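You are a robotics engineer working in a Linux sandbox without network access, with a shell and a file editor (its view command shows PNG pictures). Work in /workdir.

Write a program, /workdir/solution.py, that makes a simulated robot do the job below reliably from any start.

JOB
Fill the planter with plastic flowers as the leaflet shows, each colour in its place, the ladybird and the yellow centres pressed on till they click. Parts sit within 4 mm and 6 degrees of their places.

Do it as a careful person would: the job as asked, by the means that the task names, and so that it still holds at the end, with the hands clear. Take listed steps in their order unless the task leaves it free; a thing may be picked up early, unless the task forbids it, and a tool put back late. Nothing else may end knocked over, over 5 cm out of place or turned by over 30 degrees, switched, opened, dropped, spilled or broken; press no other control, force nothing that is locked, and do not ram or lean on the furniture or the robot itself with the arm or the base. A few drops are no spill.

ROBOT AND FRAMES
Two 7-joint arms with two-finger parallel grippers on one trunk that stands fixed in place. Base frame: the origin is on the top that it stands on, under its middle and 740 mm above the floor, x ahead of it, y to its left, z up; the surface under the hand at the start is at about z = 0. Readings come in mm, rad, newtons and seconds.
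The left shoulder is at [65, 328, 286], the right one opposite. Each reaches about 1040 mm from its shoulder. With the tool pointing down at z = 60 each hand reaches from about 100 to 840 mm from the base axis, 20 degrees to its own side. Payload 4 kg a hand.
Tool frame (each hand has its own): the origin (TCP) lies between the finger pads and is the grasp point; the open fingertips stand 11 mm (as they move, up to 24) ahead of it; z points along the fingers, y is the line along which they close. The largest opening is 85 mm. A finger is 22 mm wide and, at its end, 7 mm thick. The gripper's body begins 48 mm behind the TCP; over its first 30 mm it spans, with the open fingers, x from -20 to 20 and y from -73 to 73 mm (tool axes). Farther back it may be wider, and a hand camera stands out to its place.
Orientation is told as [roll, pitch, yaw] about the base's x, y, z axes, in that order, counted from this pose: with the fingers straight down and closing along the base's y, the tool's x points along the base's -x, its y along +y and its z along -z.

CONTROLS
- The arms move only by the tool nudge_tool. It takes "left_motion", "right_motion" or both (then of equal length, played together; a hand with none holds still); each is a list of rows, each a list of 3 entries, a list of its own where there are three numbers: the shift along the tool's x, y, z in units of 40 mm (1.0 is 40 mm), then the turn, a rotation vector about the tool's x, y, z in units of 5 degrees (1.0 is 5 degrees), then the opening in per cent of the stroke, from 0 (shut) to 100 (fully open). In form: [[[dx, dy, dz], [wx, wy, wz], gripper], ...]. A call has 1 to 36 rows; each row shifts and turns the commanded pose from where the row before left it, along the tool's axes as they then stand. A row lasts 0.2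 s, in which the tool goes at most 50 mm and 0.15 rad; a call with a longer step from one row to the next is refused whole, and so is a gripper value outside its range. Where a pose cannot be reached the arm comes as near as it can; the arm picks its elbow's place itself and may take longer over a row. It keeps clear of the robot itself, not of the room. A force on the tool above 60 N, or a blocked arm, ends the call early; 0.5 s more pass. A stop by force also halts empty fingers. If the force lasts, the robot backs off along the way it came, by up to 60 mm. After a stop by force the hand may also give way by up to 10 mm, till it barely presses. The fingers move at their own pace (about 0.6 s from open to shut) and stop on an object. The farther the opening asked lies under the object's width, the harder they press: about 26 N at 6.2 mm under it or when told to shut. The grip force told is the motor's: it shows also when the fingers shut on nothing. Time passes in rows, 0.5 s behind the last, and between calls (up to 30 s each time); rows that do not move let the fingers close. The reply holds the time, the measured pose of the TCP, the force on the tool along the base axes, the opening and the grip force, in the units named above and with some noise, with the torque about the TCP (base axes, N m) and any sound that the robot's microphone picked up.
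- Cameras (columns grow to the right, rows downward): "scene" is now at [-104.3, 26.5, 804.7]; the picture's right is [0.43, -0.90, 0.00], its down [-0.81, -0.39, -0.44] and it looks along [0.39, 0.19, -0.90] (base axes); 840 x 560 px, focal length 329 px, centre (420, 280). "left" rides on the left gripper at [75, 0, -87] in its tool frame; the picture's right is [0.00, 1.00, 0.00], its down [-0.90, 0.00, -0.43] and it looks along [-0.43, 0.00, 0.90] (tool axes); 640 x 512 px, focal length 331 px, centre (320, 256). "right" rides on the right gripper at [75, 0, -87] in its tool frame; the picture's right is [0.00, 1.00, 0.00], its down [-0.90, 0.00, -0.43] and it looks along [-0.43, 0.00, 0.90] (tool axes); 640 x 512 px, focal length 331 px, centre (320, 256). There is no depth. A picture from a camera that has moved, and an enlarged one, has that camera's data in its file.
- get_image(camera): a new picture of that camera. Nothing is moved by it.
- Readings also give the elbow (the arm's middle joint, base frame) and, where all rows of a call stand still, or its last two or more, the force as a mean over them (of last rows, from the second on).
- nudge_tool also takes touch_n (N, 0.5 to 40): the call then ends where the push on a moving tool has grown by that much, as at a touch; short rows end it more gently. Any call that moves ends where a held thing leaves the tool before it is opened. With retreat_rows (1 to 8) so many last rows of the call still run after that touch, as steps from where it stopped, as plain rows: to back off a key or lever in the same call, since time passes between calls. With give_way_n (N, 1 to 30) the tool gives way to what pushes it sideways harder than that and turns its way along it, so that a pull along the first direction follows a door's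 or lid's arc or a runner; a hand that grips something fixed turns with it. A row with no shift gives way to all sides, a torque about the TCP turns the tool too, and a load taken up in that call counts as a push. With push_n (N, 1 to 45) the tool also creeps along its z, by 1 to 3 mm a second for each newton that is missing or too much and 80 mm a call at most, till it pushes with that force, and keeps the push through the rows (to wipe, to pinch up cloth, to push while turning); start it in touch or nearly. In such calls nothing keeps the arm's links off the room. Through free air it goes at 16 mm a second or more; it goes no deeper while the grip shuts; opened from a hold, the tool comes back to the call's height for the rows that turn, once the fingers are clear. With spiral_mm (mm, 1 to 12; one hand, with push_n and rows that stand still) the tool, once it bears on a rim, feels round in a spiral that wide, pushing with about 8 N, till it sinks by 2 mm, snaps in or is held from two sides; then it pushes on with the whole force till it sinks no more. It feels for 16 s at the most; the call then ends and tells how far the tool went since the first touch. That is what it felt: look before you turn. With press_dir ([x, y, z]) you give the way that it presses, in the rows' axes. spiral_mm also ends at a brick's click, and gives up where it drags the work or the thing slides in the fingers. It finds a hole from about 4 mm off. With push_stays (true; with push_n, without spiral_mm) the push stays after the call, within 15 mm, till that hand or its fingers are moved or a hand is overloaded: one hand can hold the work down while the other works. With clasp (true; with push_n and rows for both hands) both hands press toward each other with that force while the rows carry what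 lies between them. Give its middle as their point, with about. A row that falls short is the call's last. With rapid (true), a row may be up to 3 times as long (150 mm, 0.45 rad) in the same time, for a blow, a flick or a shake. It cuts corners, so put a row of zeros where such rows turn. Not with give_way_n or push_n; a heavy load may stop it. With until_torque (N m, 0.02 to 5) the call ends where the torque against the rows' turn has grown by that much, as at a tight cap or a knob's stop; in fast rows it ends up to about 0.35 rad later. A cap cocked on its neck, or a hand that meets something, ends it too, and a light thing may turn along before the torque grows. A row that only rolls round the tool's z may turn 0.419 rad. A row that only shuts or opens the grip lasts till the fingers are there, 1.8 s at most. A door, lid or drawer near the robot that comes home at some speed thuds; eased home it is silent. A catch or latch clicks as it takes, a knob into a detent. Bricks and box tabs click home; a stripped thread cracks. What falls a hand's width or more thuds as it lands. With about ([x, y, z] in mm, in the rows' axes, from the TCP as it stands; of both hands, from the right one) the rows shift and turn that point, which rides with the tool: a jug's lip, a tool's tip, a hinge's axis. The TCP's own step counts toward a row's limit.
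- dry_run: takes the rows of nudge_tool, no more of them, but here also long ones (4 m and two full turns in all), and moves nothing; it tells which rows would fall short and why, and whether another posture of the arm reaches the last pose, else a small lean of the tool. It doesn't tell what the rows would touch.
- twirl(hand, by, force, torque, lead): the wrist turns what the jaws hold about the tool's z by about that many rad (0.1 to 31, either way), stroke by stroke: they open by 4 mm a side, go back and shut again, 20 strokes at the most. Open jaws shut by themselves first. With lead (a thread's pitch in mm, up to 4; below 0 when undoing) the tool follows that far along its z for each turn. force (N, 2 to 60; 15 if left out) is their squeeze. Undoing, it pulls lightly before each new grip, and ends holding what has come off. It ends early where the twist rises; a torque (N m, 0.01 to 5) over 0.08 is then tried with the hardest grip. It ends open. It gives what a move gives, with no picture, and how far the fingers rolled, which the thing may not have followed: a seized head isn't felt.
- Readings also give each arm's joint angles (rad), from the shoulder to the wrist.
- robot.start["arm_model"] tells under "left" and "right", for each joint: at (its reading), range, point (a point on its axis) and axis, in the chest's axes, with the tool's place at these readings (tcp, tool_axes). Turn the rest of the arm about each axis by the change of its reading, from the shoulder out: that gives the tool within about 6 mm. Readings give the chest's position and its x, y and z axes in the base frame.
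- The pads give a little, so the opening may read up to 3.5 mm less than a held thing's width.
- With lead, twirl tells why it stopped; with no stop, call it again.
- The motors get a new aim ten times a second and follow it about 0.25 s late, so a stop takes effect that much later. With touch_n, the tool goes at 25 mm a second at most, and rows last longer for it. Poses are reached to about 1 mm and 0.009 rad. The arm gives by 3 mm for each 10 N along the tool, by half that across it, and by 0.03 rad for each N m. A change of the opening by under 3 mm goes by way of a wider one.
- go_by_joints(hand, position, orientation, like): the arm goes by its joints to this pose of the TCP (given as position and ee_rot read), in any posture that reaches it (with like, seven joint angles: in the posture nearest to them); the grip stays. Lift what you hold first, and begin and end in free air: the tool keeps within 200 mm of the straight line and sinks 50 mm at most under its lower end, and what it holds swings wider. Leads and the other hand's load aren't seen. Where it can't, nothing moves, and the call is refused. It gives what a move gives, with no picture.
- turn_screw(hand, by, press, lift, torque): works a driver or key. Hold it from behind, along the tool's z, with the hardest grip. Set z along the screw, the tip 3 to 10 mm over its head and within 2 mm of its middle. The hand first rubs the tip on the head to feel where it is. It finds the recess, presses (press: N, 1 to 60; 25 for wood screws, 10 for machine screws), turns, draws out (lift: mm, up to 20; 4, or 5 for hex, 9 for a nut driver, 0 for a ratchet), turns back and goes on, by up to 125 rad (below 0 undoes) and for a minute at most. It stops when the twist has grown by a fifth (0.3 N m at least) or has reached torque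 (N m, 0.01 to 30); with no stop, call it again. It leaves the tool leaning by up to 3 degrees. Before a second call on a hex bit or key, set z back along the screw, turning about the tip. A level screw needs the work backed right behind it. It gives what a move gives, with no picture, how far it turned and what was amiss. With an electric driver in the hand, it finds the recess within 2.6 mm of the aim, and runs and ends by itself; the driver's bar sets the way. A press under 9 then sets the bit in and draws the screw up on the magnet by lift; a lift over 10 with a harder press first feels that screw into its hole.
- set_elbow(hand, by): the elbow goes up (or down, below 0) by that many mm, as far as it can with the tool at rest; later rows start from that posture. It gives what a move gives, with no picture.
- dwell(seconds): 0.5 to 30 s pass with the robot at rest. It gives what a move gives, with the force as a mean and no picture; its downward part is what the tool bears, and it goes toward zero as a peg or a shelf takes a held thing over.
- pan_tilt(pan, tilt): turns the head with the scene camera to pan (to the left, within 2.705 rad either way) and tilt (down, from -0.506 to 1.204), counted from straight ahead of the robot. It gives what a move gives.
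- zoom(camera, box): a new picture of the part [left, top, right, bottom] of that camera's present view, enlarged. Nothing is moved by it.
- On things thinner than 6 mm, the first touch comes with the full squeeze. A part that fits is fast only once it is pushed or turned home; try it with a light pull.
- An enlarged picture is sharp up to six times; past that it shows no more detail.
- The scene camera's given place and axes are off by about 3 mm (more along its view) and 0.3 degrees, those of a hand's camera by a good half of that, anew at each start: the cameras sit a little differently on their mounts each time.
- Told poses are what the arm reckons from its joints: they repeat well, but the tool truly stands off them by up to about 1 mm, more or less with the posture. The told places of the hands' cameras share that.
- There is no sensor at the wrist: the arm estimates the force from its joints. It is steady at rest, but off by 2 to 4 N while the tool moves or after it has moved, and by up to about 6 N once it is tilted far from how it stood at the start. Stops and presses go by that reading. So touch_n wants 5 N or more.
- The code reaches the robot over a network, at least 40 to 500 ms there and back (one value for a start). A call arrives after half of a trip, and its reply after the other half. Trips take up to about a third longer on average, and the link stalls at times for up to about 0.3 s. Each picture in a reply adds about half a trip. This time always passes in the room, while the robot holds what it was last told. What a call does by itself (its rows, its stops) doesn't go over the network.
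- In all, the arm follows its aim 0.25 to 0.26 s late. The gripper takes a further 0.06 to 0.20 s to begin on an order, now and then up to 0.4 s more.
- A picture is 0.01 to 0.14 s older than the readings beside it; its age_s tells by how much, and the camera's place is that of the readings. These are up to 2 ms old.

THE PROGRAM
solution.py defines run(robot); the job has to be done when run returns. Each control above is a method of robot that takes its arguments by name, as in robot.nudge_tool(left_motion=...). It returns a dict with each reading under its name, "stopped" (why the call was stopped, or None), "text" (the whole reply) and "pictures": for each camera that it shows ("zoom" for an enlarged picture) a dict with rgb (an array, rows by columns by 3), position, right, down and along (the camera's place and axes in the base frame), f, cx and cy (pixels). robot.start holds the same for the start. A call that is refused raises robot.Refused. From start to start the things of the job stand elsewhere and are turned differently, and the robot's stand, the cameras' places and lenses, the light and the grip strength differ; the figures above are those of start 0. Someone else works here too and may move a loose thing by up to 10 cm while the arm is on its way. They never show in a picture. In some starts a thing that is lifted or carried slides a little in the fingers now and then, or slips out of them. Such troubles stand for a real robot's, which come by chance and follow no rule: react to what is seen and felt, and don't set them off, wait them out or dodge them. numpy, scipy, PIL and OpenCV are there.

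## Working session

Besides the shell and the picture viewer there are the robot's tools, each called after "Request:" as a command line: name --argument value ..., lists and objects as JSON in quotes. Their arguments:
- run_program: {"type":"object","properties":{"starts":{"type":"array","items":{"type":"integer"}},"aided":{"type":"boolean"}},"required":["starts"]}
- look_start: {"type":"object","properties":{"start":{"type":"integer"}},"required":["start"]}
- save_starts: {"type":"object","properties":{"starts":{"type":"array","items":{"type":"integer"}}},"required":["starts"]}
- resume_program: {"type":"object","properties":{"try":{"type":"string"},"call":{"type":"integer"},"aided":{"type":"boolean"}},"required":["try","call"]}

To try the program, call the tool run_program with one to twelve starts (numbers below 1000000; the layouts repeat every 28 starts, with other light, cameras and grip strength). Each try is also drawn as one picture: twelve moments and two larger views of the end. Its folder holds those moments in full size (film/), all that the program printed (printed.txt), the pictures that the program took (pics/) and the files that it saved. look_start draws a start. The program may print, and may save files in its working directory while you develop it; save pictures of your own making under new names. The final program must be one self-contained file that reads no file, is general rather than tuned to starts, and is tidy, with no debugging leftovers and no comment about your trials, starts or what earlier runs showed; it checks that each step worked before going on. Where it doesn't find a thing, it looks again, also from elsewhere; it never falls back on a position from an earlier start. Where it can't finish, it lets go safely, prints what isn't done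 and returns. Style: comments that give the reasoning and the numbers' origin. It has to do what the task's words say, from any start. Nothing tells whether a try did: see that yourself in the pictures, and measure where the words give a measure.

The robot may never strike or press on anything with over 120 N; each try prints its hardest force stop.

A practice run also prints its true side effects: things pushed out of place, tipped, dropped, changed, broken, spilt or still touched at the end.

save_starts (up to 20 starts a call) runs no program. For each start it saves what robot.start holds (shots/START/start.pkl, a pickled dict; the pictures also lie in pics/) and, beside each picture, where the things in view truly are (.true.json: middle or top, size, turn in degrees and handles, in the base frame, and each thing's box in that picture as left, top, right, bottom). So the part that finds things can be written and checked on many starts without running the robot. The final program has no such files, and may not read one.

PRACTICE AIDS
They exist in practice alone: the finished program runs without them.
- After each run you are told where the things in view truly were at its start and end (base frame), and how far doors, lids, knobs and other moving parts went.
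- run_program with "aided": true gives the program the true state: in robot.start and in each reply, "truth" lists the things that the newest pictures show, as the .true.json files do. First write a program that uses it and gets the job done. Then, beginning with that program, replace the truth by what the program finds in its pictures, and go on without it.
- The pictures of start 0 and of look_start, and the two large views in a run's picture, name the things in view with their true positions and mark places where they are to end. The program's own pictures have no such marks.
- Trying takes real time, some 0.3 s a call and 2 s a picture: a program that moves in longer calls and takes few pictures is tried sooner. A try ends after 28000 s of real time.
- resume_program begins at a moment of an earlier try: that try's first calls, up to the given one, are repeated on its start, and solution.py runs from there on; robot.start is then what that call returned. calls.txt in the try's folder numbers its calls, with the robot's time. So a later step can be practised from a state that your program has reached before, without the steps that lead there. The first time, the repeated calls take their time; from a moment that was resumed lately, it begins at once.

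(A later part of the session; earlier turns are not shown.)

```bash
cd /workdir && cat src/d_find.py src/e_arm.py
```

```text
# ---------------------------------------------------------------- finding things

def locate(view, mask, pieces, pose, span, yaws=(0.0,), grain=1.5, above=-np.inf):
    """Tries level shifts (up to `span`) and turns, for the pose at which the mask is set
    just inside the body's outline and not outside. Returns that pose and its score."""
    mask = cv2.GaussianBlur(mask.astype(np.float32), (0, 0),
                            max(0.4 * grain * view.scale(pose[:3, 3]), 0.5))
    steps = np.arange(-int(span / grain), int(span / grain) + 1) * grain
    shifts = block(steps, steps, [0])
    best, best_score = pose, -1.0
    for yaw in yaws:
        trial = pose_of(pose[:3, 3], turn(UP * yaw) @ pose[:3, :3])
        points, normals = outline(view, pieces, trial, 1.5 * grain)
        keep = points[:, 2] > above
        if keep.sum() < 4:
            continue
        points = carry(trial, points[keep])
        inward = normals[keep] * -grain * view.scale(points.mean(axis=0))
        pixels = view.project(points + shifts[:, None])
        scores = (pick(mask, pixels + inward) - pick(mask, pixels - inward)).mean(axis=1)
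        scores -= 0.03 * np.linalg.norm(shifts, axis=1) / span  # a tie goes to the nearer
        if scores.max() > best_score:
            best, best_score = shifted(trial, shifts[scores.argmax()]), float(scores.max())
    return best, best_score


def filled_share(view, pieces, pose, colour):
    """How much of the body's area in the picture has the colour."""
    area = (view.cover(pieces, pose) > 0) & (view.hidden == 0)
    return float(view.colour(colour)[area].mean()) if area.any() else 0.0


def refine(views, kind, pose, doubt, **options):
    """`fit` for a part. A stem is too thin to learn its colours from a rough guess."""
    return fit(views, kind.pieces, pose, np.array(doubt) * ([1] * 5 + [kind.folds > 1]),
               "greenish" if kind in STEMS else None, **options)


def sunk(kind):
    """The height on an upright part below which it may be hidden in a hole."""
    return RACK_TOP if kind in STEMS else -np.inf


def spot(view, kind, colour, guess, span):
    """Looks for an upright part near the guess. Returns its pose and a trust from 0 to 1."""
    yaws = np.arange(0, 2 * math.pi / kind.folds, 0.105) if kind.folds > 1 else np.zeros(1)
    colour = "greenish" if kind in STEMS else colour
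    pose, score = locate(view, view.colour(colour), kind.pieces, guess, span, yaws - yaws.mean(),
                         above=sunk(kind))
    if score < 0.2:
        return pose, 0.0
    pose, share = refine([view], kind, pose, [3, 3, 0.5, 0, 0, 0.1], above=sunk(kind))
    if filled_share(view, kind.pieces, pose, colour) < 0.4:
        return pose, 0.0
    if kind is LADYBIRD:
        pose, match = face_ladybird(view, pose)
        share *= match > 0.3
    return pose, share


def spot_fallen(views, kind, colour, middle):
    """Looks for a part that may lie any way up, with its middle near this point. All the
    ways are ranked by the area that they share with the colour, and the best are fitted.
    An outline hardly tells up from down, but its height over what the part lies on does."""
    colour = "greenish" if kind in STEMS else colour
    size = max(kind.height / 2, kind.radius) + 6
    patches = [view.colour(colour) & view.cover([lathe([(size, -9), (size, 9)]) + middle])
               for view in views]
    rough = [piece[::3] if len(piece) > 60 else piece for piece in kind.pieces]

    def overlap(pose):
        areas = [view.cover(rough, pose) & (view.hidden == 0) for view in views]
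        return np.mean([np.count_nonzero(area & patch) / max(np.count_nonzero(area | patch), 1)
                        for area, patch in zip(areas, patches)])

    rolls = np.arange(0, 2 * math.pi / kind.folds - 0.1, 0.31) if kind.folds > 1 else [0.0]
    results = []
    for tilt in np.radians([0, 50, 70, 90, 110, 130] if kind in STEMS else [0, 35, 90, 145, 180]):
        yaws = np.arange(0, 6.2, 0.07 if kind in STEMS else 0.35) if math.sin(tilt) > 0.1 else [0.0]
        turns = [turn(UP * yaw) @ turn([0, tilt, 0]) @ turn(UP * roll)
                 for yaw in yaws for roll in rolls]
        poses = sorted((pose_of(middle - axes[:, 2] * kind.height / 2, axes) for axes in turns),
                       key=overlap, reverse=True)
        reverse = [pose for pose in poses if pose[:3, 2] @ poses[0][:3, 2] < -0.5]
        for pose in poses[:1] + reverse[:1]:
            flat = abs(math.sin(2 * tilt)) < 0.1
            level = PLANTER_TOP * (kind.bottom(pose) > 25)
            if flat:
                rest = kind.resting(pose[:3, :3], np.array([*middle[:2], level]))
                rest, share = fit(views, kind.pieces, rest, [4, 4, 0.1, 0, 0, 0.2], colour, 6.0)
                results.append((share + overlap(rest), rest, share))
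            # Lying on or against something is less likely, and has more freedom to fit.
            pose, share = refine(views, kind, pose, [4, 4, 4, 0.15, 0.15, 0.2], reach=6.0,
                                 axes=pose[:3, :3])
            results.append((share + overlap(pose) - 0.15 + 0.05 * min(kind.bottom(pose), 0),
                            pose, share))
    _, pose, share = max(results, key=lambda result: result[0])
    log('   fallen', sorted([(round(r[0], 2), round(np.degrees(tilt_of(r[1]))), round(kind.bottom(r[1]))) for r in results])[::-1][:5])  #DBG
    return pose, share * (overlap(pose) > 0.5)


def face_ladybird(view, pose):
    """Turns the pose to where the black markings match, and says how well they do."""
    angles = np.radians(np.arange(360))
    rings = np.array([[r * heading(a) for a in angles] for r in np.arange(2.5, 8.6, 0.5)])
    pattern = np.any([np.linalg.norm(rings - r * heading(math.radians(a)), axis=2) < size
                      for r, a, size in MARKINGS], axis=0).astype(float)
    pixels = view.project(carry(pose, rings + UP * 12.5))
    dull = -sample(view.rgb[..., 0] - view.rgb[..., 1], pixels)
    dull = np.maximum(dull, np.median(dull) * 0.7)  # so that shading on the red doesn't count
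    pattern, dull = pattern - pattern.mean(), dull - dull.mean()
    matches = [(np.roll(pattern, k, axis=1) * dull).sum() for k in range(360)]
    return (pose @ upright([0, 0, 0], angles[np.argmax(matches)]),
            max(matches) / (norm(pattern) * norm(dull) + 1e-6))


def spot_dark(view, pieces, guess, span):
    """The place of a hole or of the peg, both dark on the pale planter; None if not there."""
    blue = view.rgb[..., 2]
    around = pick(blue, view.project(guess + lathe([(14, 0), (20, 0)])))
    dark = (blue < 0.62 * np.median(around)) & (view.colour("greenish") == 0)
    pose, score = locate(view, dark, pieces, upright(guess), span, grain=1.0)
    if score < 0.45:
        return None
    pose, share = fit([view], pieces, pose, [2, 2, 0, 0, 0, 0], reach=1.5, spacing=0.5)
    return pose[:3, 3] if share > 0.7 else None


def planter_through(marks, places):
    """The planter's pose that brings its own points `marks` nearest to these places."""
    a, b = np.array(marks) @ [1, 1j, 0], np.array(places) @ [1, 1j, 0]
    yaw = float(np.angle(np.vdot(a - a.mean(), b - b.mean())))
    origin = b.mean() - a.mean() * np.exp(1j * yaw)
    return upright([origin.real, origin.imag, 0], yaw)


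def planter_blue(view):
    """The blue mask with the marbling's white streaks closed."""
    scale = view.f / (view.eye[2] - PLANTER_TOP)
    return cv2.morphologyEx(view.colour("blue"), cv2.MORPH_CLOSE, disc(7 * scale))


def planter_guesses(view):
    """Rough poses of the blue patches that are about as large as the planter."""
    guesses = []
    for pixels in blobs(planter_blue(view), 400):
        points = view.on_level(pixels, 0.75 * PLANTER_TOP)[:, :2].astype(np.float32)
        (x, y), (a, b), angle = cv2.minAreaRect(points)
        misfit = abs(max(a, b) - 315) + 2 * abs(min(a, b) - 80)
        if misfit < 160:
            guesses.append((misfit, upright([x, y, 0], math.radians(angle + 90 * (a < b)))))
    return [pose for _, pose in sorted(guesses, key=lambda guess: guess[0])]


def planter_by_holes(view, guess):
    """The row of holes lies off the middle, which tells the planter's ends apart."""
    guess, _ = locate(view, planter_blue(view), PLANTER, guess, 30, np.arange(-5, 6) * 0.02, 3)
    for yaw in (0, math.pi):
        pose = guess @ upright([0, 0, 0], yaw)
        found = [(hole, spot_dark(view, HOLE, carry(pose, hole), 8)) for hole in HOLES]
        found = [pair for pair in found if pair[1] is not None]
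        if len(found) >= 3:
            return planter_through(*zip(*found))
    return None


def standing_stems(view):
    """Rough places of stems that stand in the rack: upright green lines that begin at its top."""
    green = cv2.GaussianBlur(view.colour("green").astype(np.float32), (0, 0), 0.6)
    feet = view.on_level(np.argwhere(green > 0.5)[:, ::-1], RACK_TOP) * [1, 1, 0]
    feet = np.unique(np.round(feet[np.hypot(*feet[:, :2].T) < 1100] / 1.5), axis=0) * 1.5
    near = (view.eye - feet) * [1, 1, 0]
    near /= np.linalg.norm(near, axis=1, keepdims=True) + 1e-6
    side = np.cross(near, UP)

    def greenness(offset, heights):
        lines = (feet + offset)[:, None] + np.outer(heights, UP)
        return pick(green, view.project(lines)).mean(axis=1)

    shaft = np.arange(RACK_TOP, 95, 4)
    scores = (greenness(0, shaft) - 0.5 * greenness(near * 9, [RACK_TOP, RACK_TOP - 4])
              - 0.4 * (greenness(side * 10, shaft) + greenness(side * -10, shaft)))
    places = []
    while len(scores) and scores.max() > 0.55:
        places.append(feet[scores.argmax()] + UP * RACK_FLOOR)
        scores[np.linalg.norm(feet - places[-1], axis=1) < 30] = 0
    return places


def spot_stem(view, place):
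    """Kind, pose and trust of the stem that stands near this place."""
    pose, _ = spot(view, SHORT, "green", upright(place), 12)
    beyond = carry(pose, np.outer(np.arange(SHORT.height + 10, TALL.height - 5), UP))
    kind = TALL if pick(view.colour("green"), view.project(beyond)).mean() > 0.5 else SHORT
    return (kind, *spot(view, kind, "green", pose, 12))


def read_leaflet(view):
    """Finds the row of five yellow centres in the leaflet's view from above. Returns the
    leaflet's pose and the petals' colours from the ladybird's end on, or None."""
    dots = [view.on_level(pixels.mean(axis=0), DOT_HEIGHT)
            for pixels in blobs(view.colour("yellow"), 8)]
    dots = np.array(dots[:120]).reshape(-1, 3)
    for first, last in itertools.permutations(dots, 2):
        row = np.linspace(first, last, 5)
        yaw = bearing(last - first) + math.pi / 2
        if (abs(norm(last - first) - 4 * DOT_PITCH) > 6 or heading(yaw) @ (first - view.eye) < 0
                or np.linalg.norm(row[:, None] - dots, axis=2).min(axis=1).max() > 1.5):
            continue
        pose = upright(row[2] * [1, 1, 0], yaw)
        board = pose[:3, :3] @ turn([0, LEAFLET_LEAN - math.pi / 2, 0])
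        petals = view.project(row[:, None] + lathe([(6, 0), (7.5, 0)]) @ board.T)
        votes = np.array([pick(view.colour(name), petals).mean(axis=1) for name in HEAD_COLOURS])
        flowers, chosen = linear_sum_assignment(-votes.T)
        if np.sort(votes[chosen, flowers])[1] < 0.15:  # four sure colours settle the fifth
            continue
        return pose, [HEAD_COLOURS[k] for k in chosen]
    return None


# ---------------------------------------------------------------- the robot

STROKE = 85.0
CAMERA_ON_TOOL = pose_of([75.0, 0.0, -87.2], np.array([[0, 1, 0], [-0.9026, 0, -0.4305],
                                                        [-0.4305, 0, 0.9026]]).T)
WRIST_TURN = 2.85  # the last joint ends at 3.05 rad either way
PARK_HEIGHT = 420.0  # the fingers clear the leaflets' top edges, which are at 260 mm


def fingertips(opening):
    """How far the fingertips stand ahead of the TCP, as felt on the table."""
    return float(np.interp(opening, [19, 35, 51, 68, 85], [24.4, 23.4, 21.2, 17.2, 11.4]))


def finger_boxes(opening):
    """Pads, finger backs, links and palm, as ranges along the tool's x, y and z."""
    tip, half = fingertips(opening), opening / 2
    boxes = [((-20, 20), (-73, 73), (-75, -48))]
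    for side in (-1, 1):
        for x, inner, outer, back, front in [(11, 0, 7.5, 38, 0), (8, 7, 14, 45, 16),
                                             (20, 1, 16, 70, 37), (14, 14, 33, 70, 43)]:
            boxes.append(((-x, x), (side * (half + inner), side * (half + outer)),
                          (tip - back, tip - front)))
    return boxes


@functools.lru_cache(maxsize=None)
def hand_points(opening):
    """Points over the faces that the hand can turn down: fingers, body, camera, wrist."""
    boxes = finger_boxes(opening) + [((-38, 38), (-42, 42), (-130, -75)),
                                     ((58, 102), (-20, 20), (-130, -72)),
                                     ((-48, 102), (-48, 48), (-360, -130))]
    faces = []
    for box in boxes:
        spacing = 6 if box[2][1] > -100 else 14
        xs, ys, zs = (np.linspace(a, b, int(abs(b - a) / spacing) + 2) for a, b in box)
        faces += [block(xs, ys, zs[-1:]), block(xs[[0, -1]], ys, zs)]
    return np.vstack(faces)


class Camera:
    """Takes whole pictures, and enlarged ones of a place in the room."""

    def __init__(self, robot, name):
        self.robot, self.name, self.mount = robot, name, np.zeros(6)
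        self.lens = View(robot.start["pictures"][name])

    def develop(self, picture):
        return View(picture, self.mount)

    def whole(self):
        view = self.develop(self.robot.get_image(camera=self.name)["pictures"][self.name])
        self.lens.told = view.told
        return view

    def enlarged(self, points, margin):
        self.lens.remount(self.mount)
        points = np.reshape(points, (-1, 3))
        pixels, size = self.lens.project(points), self.lens.size
        extent = np.ptp(pixels, axis=0) + 2 * margin * self.lens.scale(points.mean(axis=0))
        half = size / 2 * np.clip((extent / size).max(), 1 / 6, 1)  # sharp up to six times
        middle = np.clip((pixels.min(axis=0) + pixels.max(axis=0)) / 2, half, size - half)
        box = [int(round(edge)) for edge in (*(middle - half), *(middle + half))]
        return self.develop(self.robot.zoom(camera=self.name, box=box)["pictures"]["zoom"])


class Arm(Camera):
    """An arm with its gripper and hand camera. It is kept elbow up, in an upright plane
    through its base, so that only the hand ever comes near the things on the table."""

    def __init__(self, robot, name):
        super().__init__(robot, name)
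        start = robot.start
        model = start["arm_model"][name]
        chest = pose_of(start["chest position"], np.array(start["chest axes"]).T)
        joints, tcp = carry(chest, model["point"]), carry(chest, model["tcp"])
        self.shoulder = np.array([*joints[0, :2], joints[1, 2]])
        self.upper, self.fore = norm(joints[3] - joints[1]), norm(joints[5] - joints[3])
        self.hand = norm(tcp - joints[5])
        self.sense = math.copysign(1, model["axis"][0][2])  # the two arms are mirrored
        self.bends = model["range"][3][1] - 0.04, model["range"][5][1] - 0.1
        self.opening, self.calibrated, self.parked = STROKE, False, False
        self.part = self.grip = None  # what it holds, and its pose in the tool's frame
        self.sounds = ""
        self.note(start)
        self.aim = self.pose  # rows count from the commanded pose, which is not told

    def note(self, reply):
        angles = Rotation.from_euler("xyz", reply[f"{self.name}_ee_rot"])
        self.pose = pose_of(reply[f"{self.name}_position"], angles.as_matrix() @ FINGERS_DOWN)
        self.width = reply[f"{self.name}_grip_width"]
        self.force = np.array(reply[f"{self.name}_ft_force"])
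        self.stopped = reply["stopped"]
        self.sounds += f" {reply.get('heard') or ''}".rstrip()
        log_reply(self, reply)  #DBG

    def develop(self, picture):
        view = View(picture, self.mount)
        view.tool = view.told @ inverse(CAMERA_ON_TOOL)
        palm, *fingers = (block(*box) for box in finger_boxes(self.width))
        view.hide([palm - UP * 6, *fingers], view.tool)  # the palm's near edge is bevelled
        return view

    def enlarged(self, points, margin):
        self.lens.told = self.pose @ CAMERA_ON_TOOL
        return super().enlarged(points, margin)

    def polar(self, tool):
        """The wrist's azimuth and radius about the base, the TCP's height, the tool's turn
        from 'camera outward', and its lean."""
        wrist = tool[:3, 3] - self.hand * tool[:3, 2] - self.shoulder
        yaw = bearing(tool[:3, 1]) - math.pi / 2
        return np.array([bearing(wrist), norm(wrist[:2]), tool[2, 3],
                         wrap(yaw - bearing(wrist) - math.pi), math.atan2(tool[2, 0], -tool[2, 2])])

    def from_polar(self, azimuth, radius, z, twist, lean):
        axes = tool_axes(azimuth + twist + math.pi, lean)
        x, y, _ = self.shoulder + radius * heading(azimuth) + self.hand * axes[:, 2]
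        return pose_of([x, y, z], axes)

    def radii(self, z, lean):
        """The wrist's least and greatest radius with the TCP at this height."""
        rise = z + self.hand * math.cos(lean) - self.shoulder[2]
        spans = [self.upper ** 2 + self.fore ** 2 + 2 * self.upper * self.fore * math.cos(bend)
                 for bend in (self.bends[0], 0.3)]
        near, far = (math.sqrt(max(span - rise ** 2, 0)) for span in spans)
        return max(near, 190.0), far  # nearer than that, the hand would meet the upper arm

    def posture(self, tool):
        """The elbow-up joint angles for the pose."""
        azimuth, radius, z, _, lean = self.polar(tool)
        rise = z + self.hand * math.cos(lean) - self.shoulder[2]
        elbow = math.acos(np.clip((radius ** 2 + rise ** 2 - self.upper ** 2 - self.fore ** 2)
                                  / (2 * self.upper * self.fore), -1, 1))
        shoulder = math.atan2(radius, rise) - math.atan2(self.fore * math.sin(elbow),
                                                         self.upper + self.fore * math.cos(elbow))
        wrist = (turn(UP * azimuth) @ turn([0, shoulder + elbow, 0])).T @ tool[:3, :3]
        return [self.sense * azimuth, shoulder, 0.0, elbow,
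                -self.sense * math.atan2(wrist[1, 2], wrist[0, 2]), tilt_of(wrist),
                self.sense * math.atan2(wrist[2, 1], wrist[2, 0])]

    def reaches(self, tool):
        """Whether the pose is within the joints' ranges and well off the wrist's dead centre."""
        azimuth, radius, z, twist, lean = self.polar(tool)
        near, far = self.radii(z, lean)
        if not (near <= radius <= far and abs(twist) < WRIST_TURN and abs(azimuth) < 2.6):
            return False
        swivel, bend, roll = self.posture(tool)[4:]
        return abs(swivel) < 2.0 and 0.2 < bend < self.bends[1] and abs(roll) < WRIST_TURN

    def play(self, rows, **options):
        grip = 100 * self.opening / STROKE
        rows = [[(shift / 40).tolist(), (np.degrees(twist) / 5).tolist(), grip]
                for shift, twist in rows]
        self.note(self.robot.nudge_tool(**{f"{self.name}_motion": rows}, **options))

    def rest(self, rows=1, **options):
        self.play([(np.zeros(3), np.zeros(3))] * rows, **options)

    def set_opening(self, opening):
        self.opening = float(np.clip(opening, 0, STROKE))
        self.rest()

    def slide(self, target, step=30.0, **options):
        """Goes straight to the pose, at most `step` mm a row. False if it was stopped."""
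        start, shift = self.aim, target[:3, 3] - self.aim[:3, 3]
        twist = turn_vector(start[:3, :3].T @ target[:3, :3])
        count = min(math.ceil(max(norm(shift) / step, norm(twist) / 0.12, 1)), 36)
        self.play([((start[:3, :3] @ turn(twist * k / count)).T @ shift / count, twist / count)
                   for k in range(count)], **options)
        done = 1.0
        if self.stopped:
            done = (self.pose[:3, 3] - start[:3, 3]) @ shift / max(shift @ shift, 1e-6)
        self.aim = pose_of(start[:3, 3] + done * shift,
                           start[:3, :3] @ turn(twist * np.clip(done, 0, 1)))
        return not self.stopped

    def move(self, target, step=30.0):
        """A straight move through free air. A press leaves the commanded pose deeper than
        the tool, so the move after it falls short and is made up for."""
        if self.slide(target, step) and norm(self.pose[:3, 3] - target[:3, 3]) > 2:
            self.aim = pose_of(self.pose[:3, 3], self.aim[:3, :3])
            self.slide(target, step)
        self.check_arrival(target)

    def check_arrival(self, target):
        if self.stopped or norm(self.pose[:3, 3] - target[:3, 3]) > 5:
            self.aim = self.pose
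            raise Setback(f"the {self.name} arm did not arrive ({self.stopped})")

    def settle(self, target, point):
        """Moves, then corrects until `point` (tool frame) is level within 0.4 mm of its aim.
        The joints stick in steps as small as that, so each correction includes a bob."""
        self.move(target, 15.0)
        for _ in range(4):
            error = (carry(target, point) - carry(self.pose, point)) * [1, 1, 0]
            if norm(error) < 0.4:
                break
            self.slide(shifted(self.aim, error + UP * 5))
            self.slide(shifted(self.aim, UP * -5), 2.5)

    def swing(self, target):
        angles = Rotation.from_matrix(target[:3, :3] @ FINGERS_DOWN).as_euler("xyz")
        self.parked = False
        try:
            self.note(self.robot.go_by_joints(hand=self.name, position=target[:3, 3].tolist(),
                                              orientation=angles.tolist(),
                                              like=[float(q) for q in self.posture(target)]))
        except self.robot.Refused as refusal:
            raise Setback(f"the {self.name} arm found no way ({refusal})") from refusal
        self.aim = target
        self.check_arrival(target)

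    def has_dropped(self):
        """The thinnest thing that it carries is a stem of 9 mm."""
        return self.part is not None and self.width < 4

    def parking(self):
        """Out to its own side and back, where it hides nothing and leaves the other arm room."""
        return self.from_polar(math.copysign(2.2, self.shoulder[1]), 450.0, PARK_HEIGHT, 0.0, 0.0)
```

```bash
cd /workdir && cat src/f_table.py src/g_pilot.py src/h_scout.py
```

```text
# ---------------------------------------------------------------- the table

CELL = 2.0  # of the map of heights; what pictures show is kept at twice that
MAP_CORNER, MAP_SHAPE = np.array([-300.0, -1100.0]), (640, 1100)
TALLEST = 290.0  # nothing on the tables stands higher than the leaflets
MAST = block((-190, 10), (-35, 35), (0, 900))  # carries the scene camera
MARGINS = (2, 6, 12, 20)  # sideways clearances by which poses are graded


def cells_of(points):
    """Map cells as (column, row): rows run along x and columns along y."""
    return ((np.asarray(points)[..., :2] - MAP_CORNER) / CELL)[..., ::-1]


class Table:
    """What is known of the table: the kit's parts, and how high anything else may stand."""

    def __init__(self, arms):
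        self.parts, self.seats = [], []
        self.columns = [MAST] + [lathe([(50, 0), (50, 700)], *arm.shoulder[:2]) for arm in arms]
        self.planter = self.rack = self.leaflet = None
        self.ground = np.zeros((MAP_SHAPE[0] // 2, MAP_SHAPE[1] // 2, 3))
        self.ground[..., :2] = np.indices(self.ground.shape[:2]).transpose(1, 2, 0) * 2 * CELL
        self.ground[..., :2] += MAP_CORNER
        self.ceiling = np.full(self.ground.shape[:2], TALLEST, np.float32)
        # The robot stands on the table, so the strip just ahead of it is mostly bare top.
        self.bare = block(np.arange(70, 430, 8), np.arange(-230, 230, 8), [0])
        self.edge = None

    def bodies(self, but=()):
        """Pieces and pose of everything recognised."""
        found = [(pieces, pose) for pieces, pose in [(PLANTER, self.planter), (RACK, self.rack)]
                 if pose is not None]
        found += [(part.kind.pieces, part.pose) for part in self.parts if part not in but]
        found += [(seat.kind.pieces, self.planter @ seat.place)
                  for seat in self.seats if seat.filled and seat not in but]
        return found

    def enter(self, part):
        """Adds a part. The rack is known by the row of stems in it."""
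        self.parts = [other for other in self.parts
                      if norm(other.middle() - part.middle()) > 12] + [part]
        feet = np.array([other.pose[:3, 3] for other in self.parts
                         if other.kind in STEMS and not other.fallen])
        if part.kind in STEMS and len(feet) == 5:
            along = np.linalg.svd(feet - feet.mean(axis=0))[2][0]
            self.rack = upright(feet.mean(axis=0) * [1, 1, 0], bearing(along))

    def bare_mask(self, view):
        """Grows the known bare places up to where the colour changes in a step: light tints
        the top only gradually."""
        tints = cv2.GaussianBlur(view.tints(), (0, 0), 1.2)
        table = np.log(TABLE_RGB[[0, 2]] / TABLE_RGB[1])
        a, b = tints[..., 0] - table[0], tints[..., 1] - table[1]
        step = np.maximum(np.hypot(*np.gradient(a - b)), 0.7 * np.hypot(*np.gradient(a + b)))
        even = ((step < 0.016) & (a - b > -0.13) & (a - b < 0.3) & (np.abs(a + b) < 0.15)
                & (tints[..., 2] > -1.0) & (view.hidden == 0))
        even = cv2.morphologyEx(even.astype(np.uint8), cv2.MORPH_OPEN, disc(1))
        count, labels = cv2.connectedComponents(even, connectivity=4)
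        seeds = view.project(self.bare)
        votes = np.bincount(pick(labels, seeds[view.shows(seeds)]), minlength=count)
        votes[0] = 0
        mask = (votes > max(30, 0.08 * votes.max()))[labels].astype(np.uint8)
        return cv2.dilate(cv2.morphologyEx(mask, cv2.MORPH_CLOSE, disc(4)), disc(2))

    def carve(self, view):
        """A ray that ends on the bare top passed over everything on its way."""
        mask = self.bare_mask(view)
        pixels = view.project(self.ground)
        seen = self.ground[view.shows(pixels) & (pick(mask, pixels) > 0)]
        if self.edge is None:
            self.bare = seen[::2]
            self.edge = np.zeros((0, 1, 2), np.float32)
        self.edge = cv2.convexHull(np.vstack([self.edge, seen[:, None, :2].astype(np.float32)]))
        for pieces, pose in self.bodies():  # these are put into the map by their own shapes
            mask |= view.cover(pieces, pose, 9)
        for z in (200, 150, 110, 80, 55, 35, 20, 0):
            pixels = view.project(self.ground + UP * z)
            free = view.shows(pixels) & (pick(mask, pixels) > 0) & (z < view.eye[2] - 50)
            self.ceiling[free & (self.ceiling > z)] = z

    def holds(self, point, inset=0.0):
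        return cv2.pointPolygonTest(self.edge, (float(point[0]), float(point[1])), True) >= inset

    def heights(self, but=(), margins=MARGINS):
        """For each sideways margin, the map of the heights to stay above."""
        heights = cv2.resize(self.ceiling, MAP_SHAPE[::-1], interpolation=cv2.INTER_NEAREST)
        for pieces, pose in self.bodies(but) + [(LEAFLET, self.leaflet), (self.columns, np.eye(4))]:
            for piece in pieces:
                points = carry(pose, piece)
                area = np.zeros(MAP_SHAPE, np.uint8)
                cv2.fillConvexPoly(area, cv2.convexHull(cells_of(points).round().astype(np.int32)), 1)
                heights[(area > 0) & (heights < points[:, 2].max())] = points[:, 2].max()
        heights[int((self.edge[..., 0].max() - MAP_CORNER[0]) / CELL) + 2:] = 2000  # the wall
        return {margin: cv2.dilate(heights, disc(margin / CELL)) for margin in margins}


def intrusion(heights, points):
    """How far the points would have to rise to be clear; below 0 if they are."""
    return float((pick(heights, cells_of(points)) - points[:, 2]).max())


def clearance(maps, points):
    """The widest sideways margin that the points keep, or 0."""
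    return max([0] + [margin for margin, heights in maps.items() if intrusion(heights, points) < 0])


# ---------------------------------------------------------------- getting about

class Pilot:
    """Moves the arms between places. Only one of them is ever over the table."""

    def __init__(self, arms, table):
        self.arms, self.table = arms, table

    @staticmethod
    def climb(arm, stop, z):
        """The corners of the way from a stop up to the height z: straight up as far as the
        arm reaches, and from there on straightening the hand and drawing it in."""
        top = stop.copy()
        for height in np.linspace(stop[2], z, 2 + int((z - stop[2]) / 10))[1:]:
            if not arm.reaches(arm.from_polar(*stop[:2], height, *stop[3:])):
                break
            top[2] = height
        offset = arm.from_polar(*top)[:2, 3] - arm.shoulder[:2]
        radii = sorted([norm(offset), *range(200, 740, 10)], key=lambda r: abs(r - norm(offset)))
        radius = next((r for r in radii if arm.reaches(arm.from_polar(0, r, z, 0, 0))), 300)
        return top, np.array([bearing(offset), radius, z, np.clip(stop[3], -2.8, 2.8), 0.0])

    def route(self, arm, target):
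        """The lowest way up, across and down. Returns its corners in the arm's polar terms."""
        ground = self.table.heights(margins=[20])[20]
        points = hand_points(round(arm.width))
        if arm.part:
            points = np.vstack([points, carry(arm.grip, arm.part.kind.corners[::5])])

        def clear(corners):
            way = (stop for a, b in zip(corners, corners[1:]) for stop in
                   np.linspace(a, b, 2 + int(np.abs(b - a) @ [a[1], 1, 0, 100, 300] / 20)))
            return all(intrusion(ground, carry(arm.from_polar(*stop), points)) < -12 for stop in way)

        start, end = arm.polar(arm.pose), arm.polar(target)
        near = np.abs(end - start) @ [1, 0.003, 0, 1, 1] < 0.4
        for z in np.arange(max(start[2], end[2]), 560, 15):
            (top, out), (last, back) = self.climb(arm, start, z), self.climb(arm, end, z)
            for corners in [[top, last]] * int(near) + [[top, out, back, last]]:
                if clear(corners):
                    return corners
        raise Setback("there is no clear way")

    def travel(self, arm, target, descend=True):
        """Takes the tool over everything to above the target, and then down to it."""
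        for other in self.arms:
            if other is not arm:
                self.park(other)
        corners = self.route(arm, target)
        arm.parked = False
        if corners[0][2] > arm.pose[2, 3] + 3:
            arm.move(arm.from_polar(*corners[0]))
        # Short swings keep close to the planned arc, and restore the elbow-up posture.
        for a, b in zip(corners, corners[1:]):
            azimuth, radius, z, twist, lean = np.abs(b - a)
            hops = max(azimuth / 1.2, (radius + z) / 200, twist / 6, lean / 0.47)
            for stop in np.linspace(a, b, math.ceil(hops - 0.02) + 1)[1:]:
                tool = arm.from_polar(*stop)
                if arm.reaches(tool):
                    arm.swing(tool)
                else:
                    arm.move(tool)
        if descend:
            arm.move(target)

    def park(self, arm):
        if not arm.parked:
            self.travel(arm, arm.parking(), descend=False)
            arm.parked = True

    def clear_view(self):
        """Nothing is mapped yet, so both arms first draw in and rise above the leaflets."""
        for arm in self.arms:
            azimuth, radius, _, twist, lean = arm.polar(arm.pose)
            arm.move(arm.from_polar(azimuth, min(radius, 380), PARK_HEIGHT, twist, lean))
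        for arm in self.arms:
            arm.swing(arm.parking())
            arm.parked = True

    def hover(self, arm, place, yaw, height=150.0):
        """Brings the open hand as nearly as it can to this height over a place, to look at it."""
        ground = self.table.heights(margins=[20])[20]
        points = hand_points(round(arm.width))
        options = []
        for off, z, ahead in itertools.product(np.arange(-6, 6) * math.pi / 6, (0, 60, 150),
                                               (0, 60, 120)):
            axes = tool_axes(yaw + off)
            stop = arm.polar(pose_of(place + UP * (height + z) - ahead * axes[:, 0], axes))
            radius = stop[1]
            stop[1] = np.clip(radius, *np.add(arm.radii(stop[2], 0), [1, -1]))
            if abs(stop[1] - radius) < 100:
                options.append((20 * abs(off) + z + ahead + abs(stop[1] - radius),
                                arm.from_polar(*stop)))
        for _, tool in sorted(options, key=lambda option: option[0]):
            if arm.reaches(tool) and intrusion(ground, carry(tool, points)) < -15:
                return self.travel(arm, tool)
        raise Setback("there is nowhere to look at it from")


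# ---------------------------------------------------------------- looking about

TRUST = 0.62  # share of an outline that must be found to believe in a part


class Scout:
    """Keeps what is known of the table up to date."""

    def __init__(self, robot, pilot):
        self.robot, self.pilot, self.table = robot, pilot, pilot.table
        self.scene = Camera(robot, "scene")
        self.ahead = 0.7 * robot.start["head pan, tilt"][0]  # the head begins facing the work
        self.doubted = []  # places where a part seemed to be, but was not when seen from close by
        self.lost = None  # a part that fell, with its pose as it left the fingers

    def look(self, camera, points=None, margin=0.0):
        view = camera.whole() if points is None else camera.enlarged(points, margin)
        view.balance(self.table.bare)
        return view

    def overviews(self):
        """Pictures of the scene camera in several directions, with the arms out of the way."""
        for arm in self.pilot.arms:
            self.pilot.park(arm)
        for pan, tilt in [(0, 1.1), (0.5, 1.0), (-0.5, 1.0), (0, 0.8)]:
            self.robot.pan_tilt(pan=self.ahead + pan, tilt=tilt)
            yield self.look(self.scene)

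    def survey(self):
        """Finds the planter, the leaflet and the loose parts."""
        table = self.table
        for whole in self.overviews():
            table.carve(whole)
            for guess in planter_guesses(whole):
                if table.planter is None:
                    close = self.look(self.scene, carry(guess, PLANTER[0]), 40)
                    table.planter = planter_by_holes(close, guess)
            # The leaflet is sought where something small and blue is printed or lies.
            prints = [whole.on_level(pixels.mean(axis=0), DOT_HEIGHT)
                      for pixels in blobs(planter_blue(whole), 40)]
            prints = [place for place in prints if table.holds(place)]
            while prints and table.leaflet is None:
                place = min(prints, key=lambda p: norm(p - 620 * heading(self.ahead)))
                prints = [other for other in prints if norm(other - place) > 70]
                reading = read_leaflet(self.look(self.scene, place, 150))
                if reading:
                    table.leaflet, table.seats = reading[0], seats_in_order(reading[1])
            if table.planter is not None and table.leaflet is not None:
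                return self.scan(self.scene, whole)
        raise Setback("the planter or its leaflet is nowhere to be seen")

    def missing(self, kind, colour):
        """Whether more seats wait for such a part than parts are known."""
        wanted = [seat for seat in self.table.seats if not seat.filled]
        count = Counter((seat.kind, seat.colour) for seat in wanted)
        count.subtract((part.kind, part.colour) for part in self.table.parts)
        return count[kind, colour] > 0

    def believable(self, place):
        return (self.table.holds(place)
                and sum(norm((other - place)[:2]) < 15 for other in self.doubted) < 2)

    def scan(self, camera, whole):
        """Adds the missing parts that this picture shows, and maps what else is in it."""
        table = self.table
        known = whole.cover(LEAFLET, table.leaflet)
        for pieces, pose in table.bodies():
            if pieces is not RACK and pieces is not PLANTER:
                known |= whole.cover(pieces, pose, 5)
        hidden, whole.hidden = whole.hidden, whole.hidden | known
        if self.lost:
            self.scan_for_lost(camera, whole)
        whole.hidden |= whole.cover(PLANTER, table.planter, 5)
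        if any(self.missing(kind, "green") for kind in STEMS):
            for place in filter(self.believable, standing_stems(whole)):
                close = self.look(camera, [place + UP * 30, place + UP * TALL.height], 22)
                kind, pose, trust = spot_stem(close, place)
                log_fit('scan', close, kind, pose, trust)  #DBG
                if trust > TRUST:
                    table.enter(Part(kind, "green", pose))
        for kind, colour in dict.fromkeys((seat.kind, seat.colour) for seat in table.seats):
            if kind in STEMS or not self.missing(kind, colour):
                continue
            for place in self.patches(whole, colour, 0.6 * min(kind.radius, 15), 2 * kind.radius + 20):
                if all(norm(part.middle() - place) > 15 for part in table.parts):
                    close = self.look(camera, place, kind.radius + 20)
                    pose, trust = spot(close, kind, colour, upright(place * [1, 1, 0]), 12)
                    log_fit('scan ' + colour, close, kind, pose, trust)  #DBG
                    if trust > TRUST:
                        table.enter(Part(kind, colour, pose))
        whole.hidden = hidden
        table.carve(whole)

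    def patches(self, view, colour, narrowest, longest):
        """The middles of patches of a colour and size that lie on the table or the planter."""
        mask = cv2.morphologyEx(view.colour(colour), cv2.MORPH_OPEN, disc(1))
        for pixels in blobs(cv2.morphologyEx(mask, cv2.MORPH_CLOSE, disc(1)), 8):
            points = view.on_level(pixels, PLANTER_TOP + 7.0)
            on_planter = carry(inverse(self.table.planter), points.mean(axis=0))[:2]
            if (np.abs(on_planter) > PLANTER[0].max(axis=0)[:2]).any():
                points = view.on_level(pixels, 7.0)
            middle, sides, _ = cv2.minAreaRect(points[:, :2].astype(np.float32))
            place = np.array([*middle, points[0, 2]])
            if min(sides) > narrowest and max(sides) < longest and self.believable(place):
                yield place

    def scan_for_lost(self, camera, whole):
        kind, colour = self.lost.kind, self.lost.colour
        size = max(kind.height, 2 * kind.radius)
        places = self.patches(whole, "greenish" if kind in STEMS else colour, 4, 1.3 * size + 20)
        for place in sorted(places, key=lambda p: norm(p - self.lost.middle()))[:4]:
            close = self.look(camera, place, size / 2 + 20)
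            pose, trust = spot_fallen([close], kind, colour, place)
            log_fit('scan lost', close, kind, pose, trust)  #DBG
            if trust > TRUST:
                self.table.enter(Part(kind, colour, pose, fallen=True))
                self.lost = None
                return

    def known(self, seat):
        parts = [part for part in self.table.parts
                 if part.kind is seat.kind and part.colour == seat.colour]
        return min(parts, default=None, key=lambda part: apart(part.pose, self.table.planter)
                   + 1000 * (len(part.failed) - part.fallen))

    def find(self, seat):
        """A part for the seat. If none is known, the scene camera looks again, and then the
        hands look down from all over the table, first where most has been hidden."""
        table = self.table
        if self.known(seat):
            return self.known(seat)
        for whole in self.overviews():
            self.scan(self.scene, whole)
            if self.known(seat):
                return self.known(seat)
        places = np.array([place for place in table.ground[::4, ::4].reshape(-1, 3)
                           if table.holds(place, 15)])
        bare = pick(table.bare_mask(whole), whole.project(places))
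        leaflet = carry(inverse(table.leaflet), places)
        centre = self.lost.middle() if self.lost else table.planter[:3, 3]
        likely = (np.exp(-np.sum((places - centre) ** 2, axis=1) / 400 ** 2) * (1.1 - bare)
                  * ((leaflet[:, 0] < -40) | (np.abs(leaflet[:, 1] - 134) > 215)))
        lookouts = [(arm, arm.from_polar(azimuth, radius, 340.0, 0.0, 0.0))
                    for arm in self.pilot.arms for azimuth in np.arange(-2.0, 2.1, 0.5)
                    for radius in (260.0, 420.0, 580.0)]
        lookouts = [(arm, tool, np.hypot(*(places - tool[:3, 3])[:, :2].T) < 170)
                    for arm, tool in lookouts
                    if tool[1, 3] * arm.shoulder[1] > 0 and norm(tool[:2, 3]) > 200]
        for _ in range(14):
            arm, tool, covered = lookouts.pop(np.argmax([likely[c].sum() for _, _, c in lookouts]))
            log('lookout', arm.name, tool[:3, 3])  #DBG
            try:
                self.pilot.travel(arm, tool, descend=False)
            except Setback:
                continue
            likely[covered] *= 0.25
            arm.set_opening(STROKE)
            self.scan(arm, self.look(arm))
            if self.known(seat):
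                return self.known(seat)
        raise Setback("it is nowhere to be seen")

    def forget(self, arm, part):
        """The part is not where it was thought to be: looks round for it from where the hand is."""
        self.table.parts.remove(part)
        self.doubted.append(part.middle())
        self.lost = part
        self.scan(arm, self.look(arm))
        raise Setback("it is no longer where it was seen")

    def sight(self, arm, part, span):
        """Measures an upright part again from where the hand is."""
        view = self.look(arm, carry(part.pose, part.kind.corners), span + 6)
        pose, trust = spot(view, part.kind, part.colour, part.pose, span)
        log_fit('sight', view, part.kind, pose, trust)  #DBG
        if trust < TRUST:
            self.forget(arm, part)
        part.pose = pose
        return view

    def examine(self, arm, part):
        """Finds out how a fallen part lies, by looking at it from two sides."""
        kind, views, rays = part.kind, [], []
        size = max(kind.height / 2, kind.radius)
        yaw = bearing(part.middle() - arm.shoulder) + math.pi
        arm.set_opening(STROKE)
        for side in (-1, 1):
            beside = part.middle() + 45 * heading(yaw) + side * 80 * heading(yaw + math.pi / 2)
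            self.pilot.hover(arm, beside, yaw, 90 + size)
            view = self.look(arm, part.middle(), size + 25)
            found = blobs(view.colour("greenish" if kind in STEMS else part.colour),
                          60 * view.scale(part.middle()) ** 2)
            middles = [np.array(cv2.minAreaRect(pixels.astype(np.float32))[0]) for pixels in found]
            if not middles:
                self.forget(arm, part)
            middle = min(middles, key=lambda pixel: norm(pixel - view.project(part.middle())))
            views.append(view)
            rays.append([view.on_level(middle, z) for z in range(100)])
        crossing = np.linalg.norm(np.subtract(*rays), axis=1).argmin()
        pose, trust = spot_fallen(views, kind, part.colour, np.mean(rays, axis=0)[crossing])
        for view in views: log_fit('examine', view, kind, pose, trust)  #DBG
        if trust < TRUST:
            self.forget(arm, part)
        part.pose = pose

    def track_planter(self, arm):
        """Follows the planter by its top edges: it is light, and someone may have moved it."""
        table = self.table
        view = self.look(arm)
        if arm.part:
            view.hide(arm.part.kind.pieces, view.tool @ arm.grip)
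        top = PLANTER_TOP - 1
        pose, _ = locate(view, planter_blue(view), PLANTER, table.planter, 115,
                         np.arange(-12, 13) * 0.05, grain=6.0, above=top)
        for seat in table.seats:
            if seat.filled:
                view.hidden |= view.cover(seat.kind.pieces, pose @ seat.place, 4)
        pose, share = fit([view], PLANTER, pose, [5, 5, 0, 0, 0, 0.05], reach=9.0, above=top,
                          spacing=3.0)
        log_fit('planter', view, PLANTER, pose, share)  #DBG
        if share < 0.5:
            raise Setback("the planter is not where it was")
        table.planter = pose

    def calibrate(self, arm):
        """Finds how the hand camera sits on its mount. The planter's holes are viewed from
        two heights and from opposite sides; only the true mount makes all views agree."""
        table = self.table
        ground = table.heights(margins=[20])[20]
        options = []
        for hole, yaw in itertools.product(HOLES, np.arange(0, math.pi, 0.26)):
            x, y, _ = carry(table.planter, hole)
            tools = [pose_of([x, y, z], tool_axes(yaw_of(table.planter) + yaw + side))
                     for z, side in [(210, 0), (110, 0), (110, math.pi), (210, math.pi)]]
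            if all(arm.reaches(tool) and intrusion(ground, carry(tool, hand_points(STROKE))) < -15
                   for tool in tools):
                options.append((abs(hole[0]) / 100 + abs(math.cos(yaw)), tools))
        if not options:
            return  # too far away to work on the planter; it can still fetch things
        sightings = []
        for tool in min(options, key=lambda option: option[0])[1]:
            self.pilot.travel(arm, tool)
            self.track_planter(arm)
            holes = [hole for hole in HOLES if apart(table.planter @ upright(hole), tool) < 135]
            if len(holes) < 2:
                raise Setback("the planter has been moved")
            view = self.look(arm, carry(table.planter, holes), 20)
            for hole in holes:
                place = spot_dark(view, HOLE, carry(table.planter, hole), 9)
                if place is not None:
                    sightings.append((view, hole, view.project(place), view.scale(place)))

        def misfit(guess):
            planter = table.planter @ upright([*guess[6:8], 0], guess[8])
            gaps = [guess[:6] * [0.05, 0.05, 0.05, 30, 30, 30]]  # mounts are within 2 mm, 0.2 deg
            for view, hole, pixel, scale in sightings:
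                view.remount(guess[:6])
                gaps.append((view.project(carry(planter, hole)) - pixel) / scale)
            return np.concatenate(gaps)

        result = least_squares(misfit, np.zeros(9), loss="soft_l1", f_scale=0.3)
        log('calibrated', arm.name, result.x.round(4).tolist(), len(sightings), result.fun.std())  #DBG
        if len({id(sighting[0]) for sighting in sightings}) < 4 or result.fun.std() > 0.35:
            raise Setback("the views of the planter do not agree")
        arm.mount, arm.calibrated = result.x[:6], True
        table.planter = table.planter @ upright([*result.x[6:8], 0], result.x[8])
```

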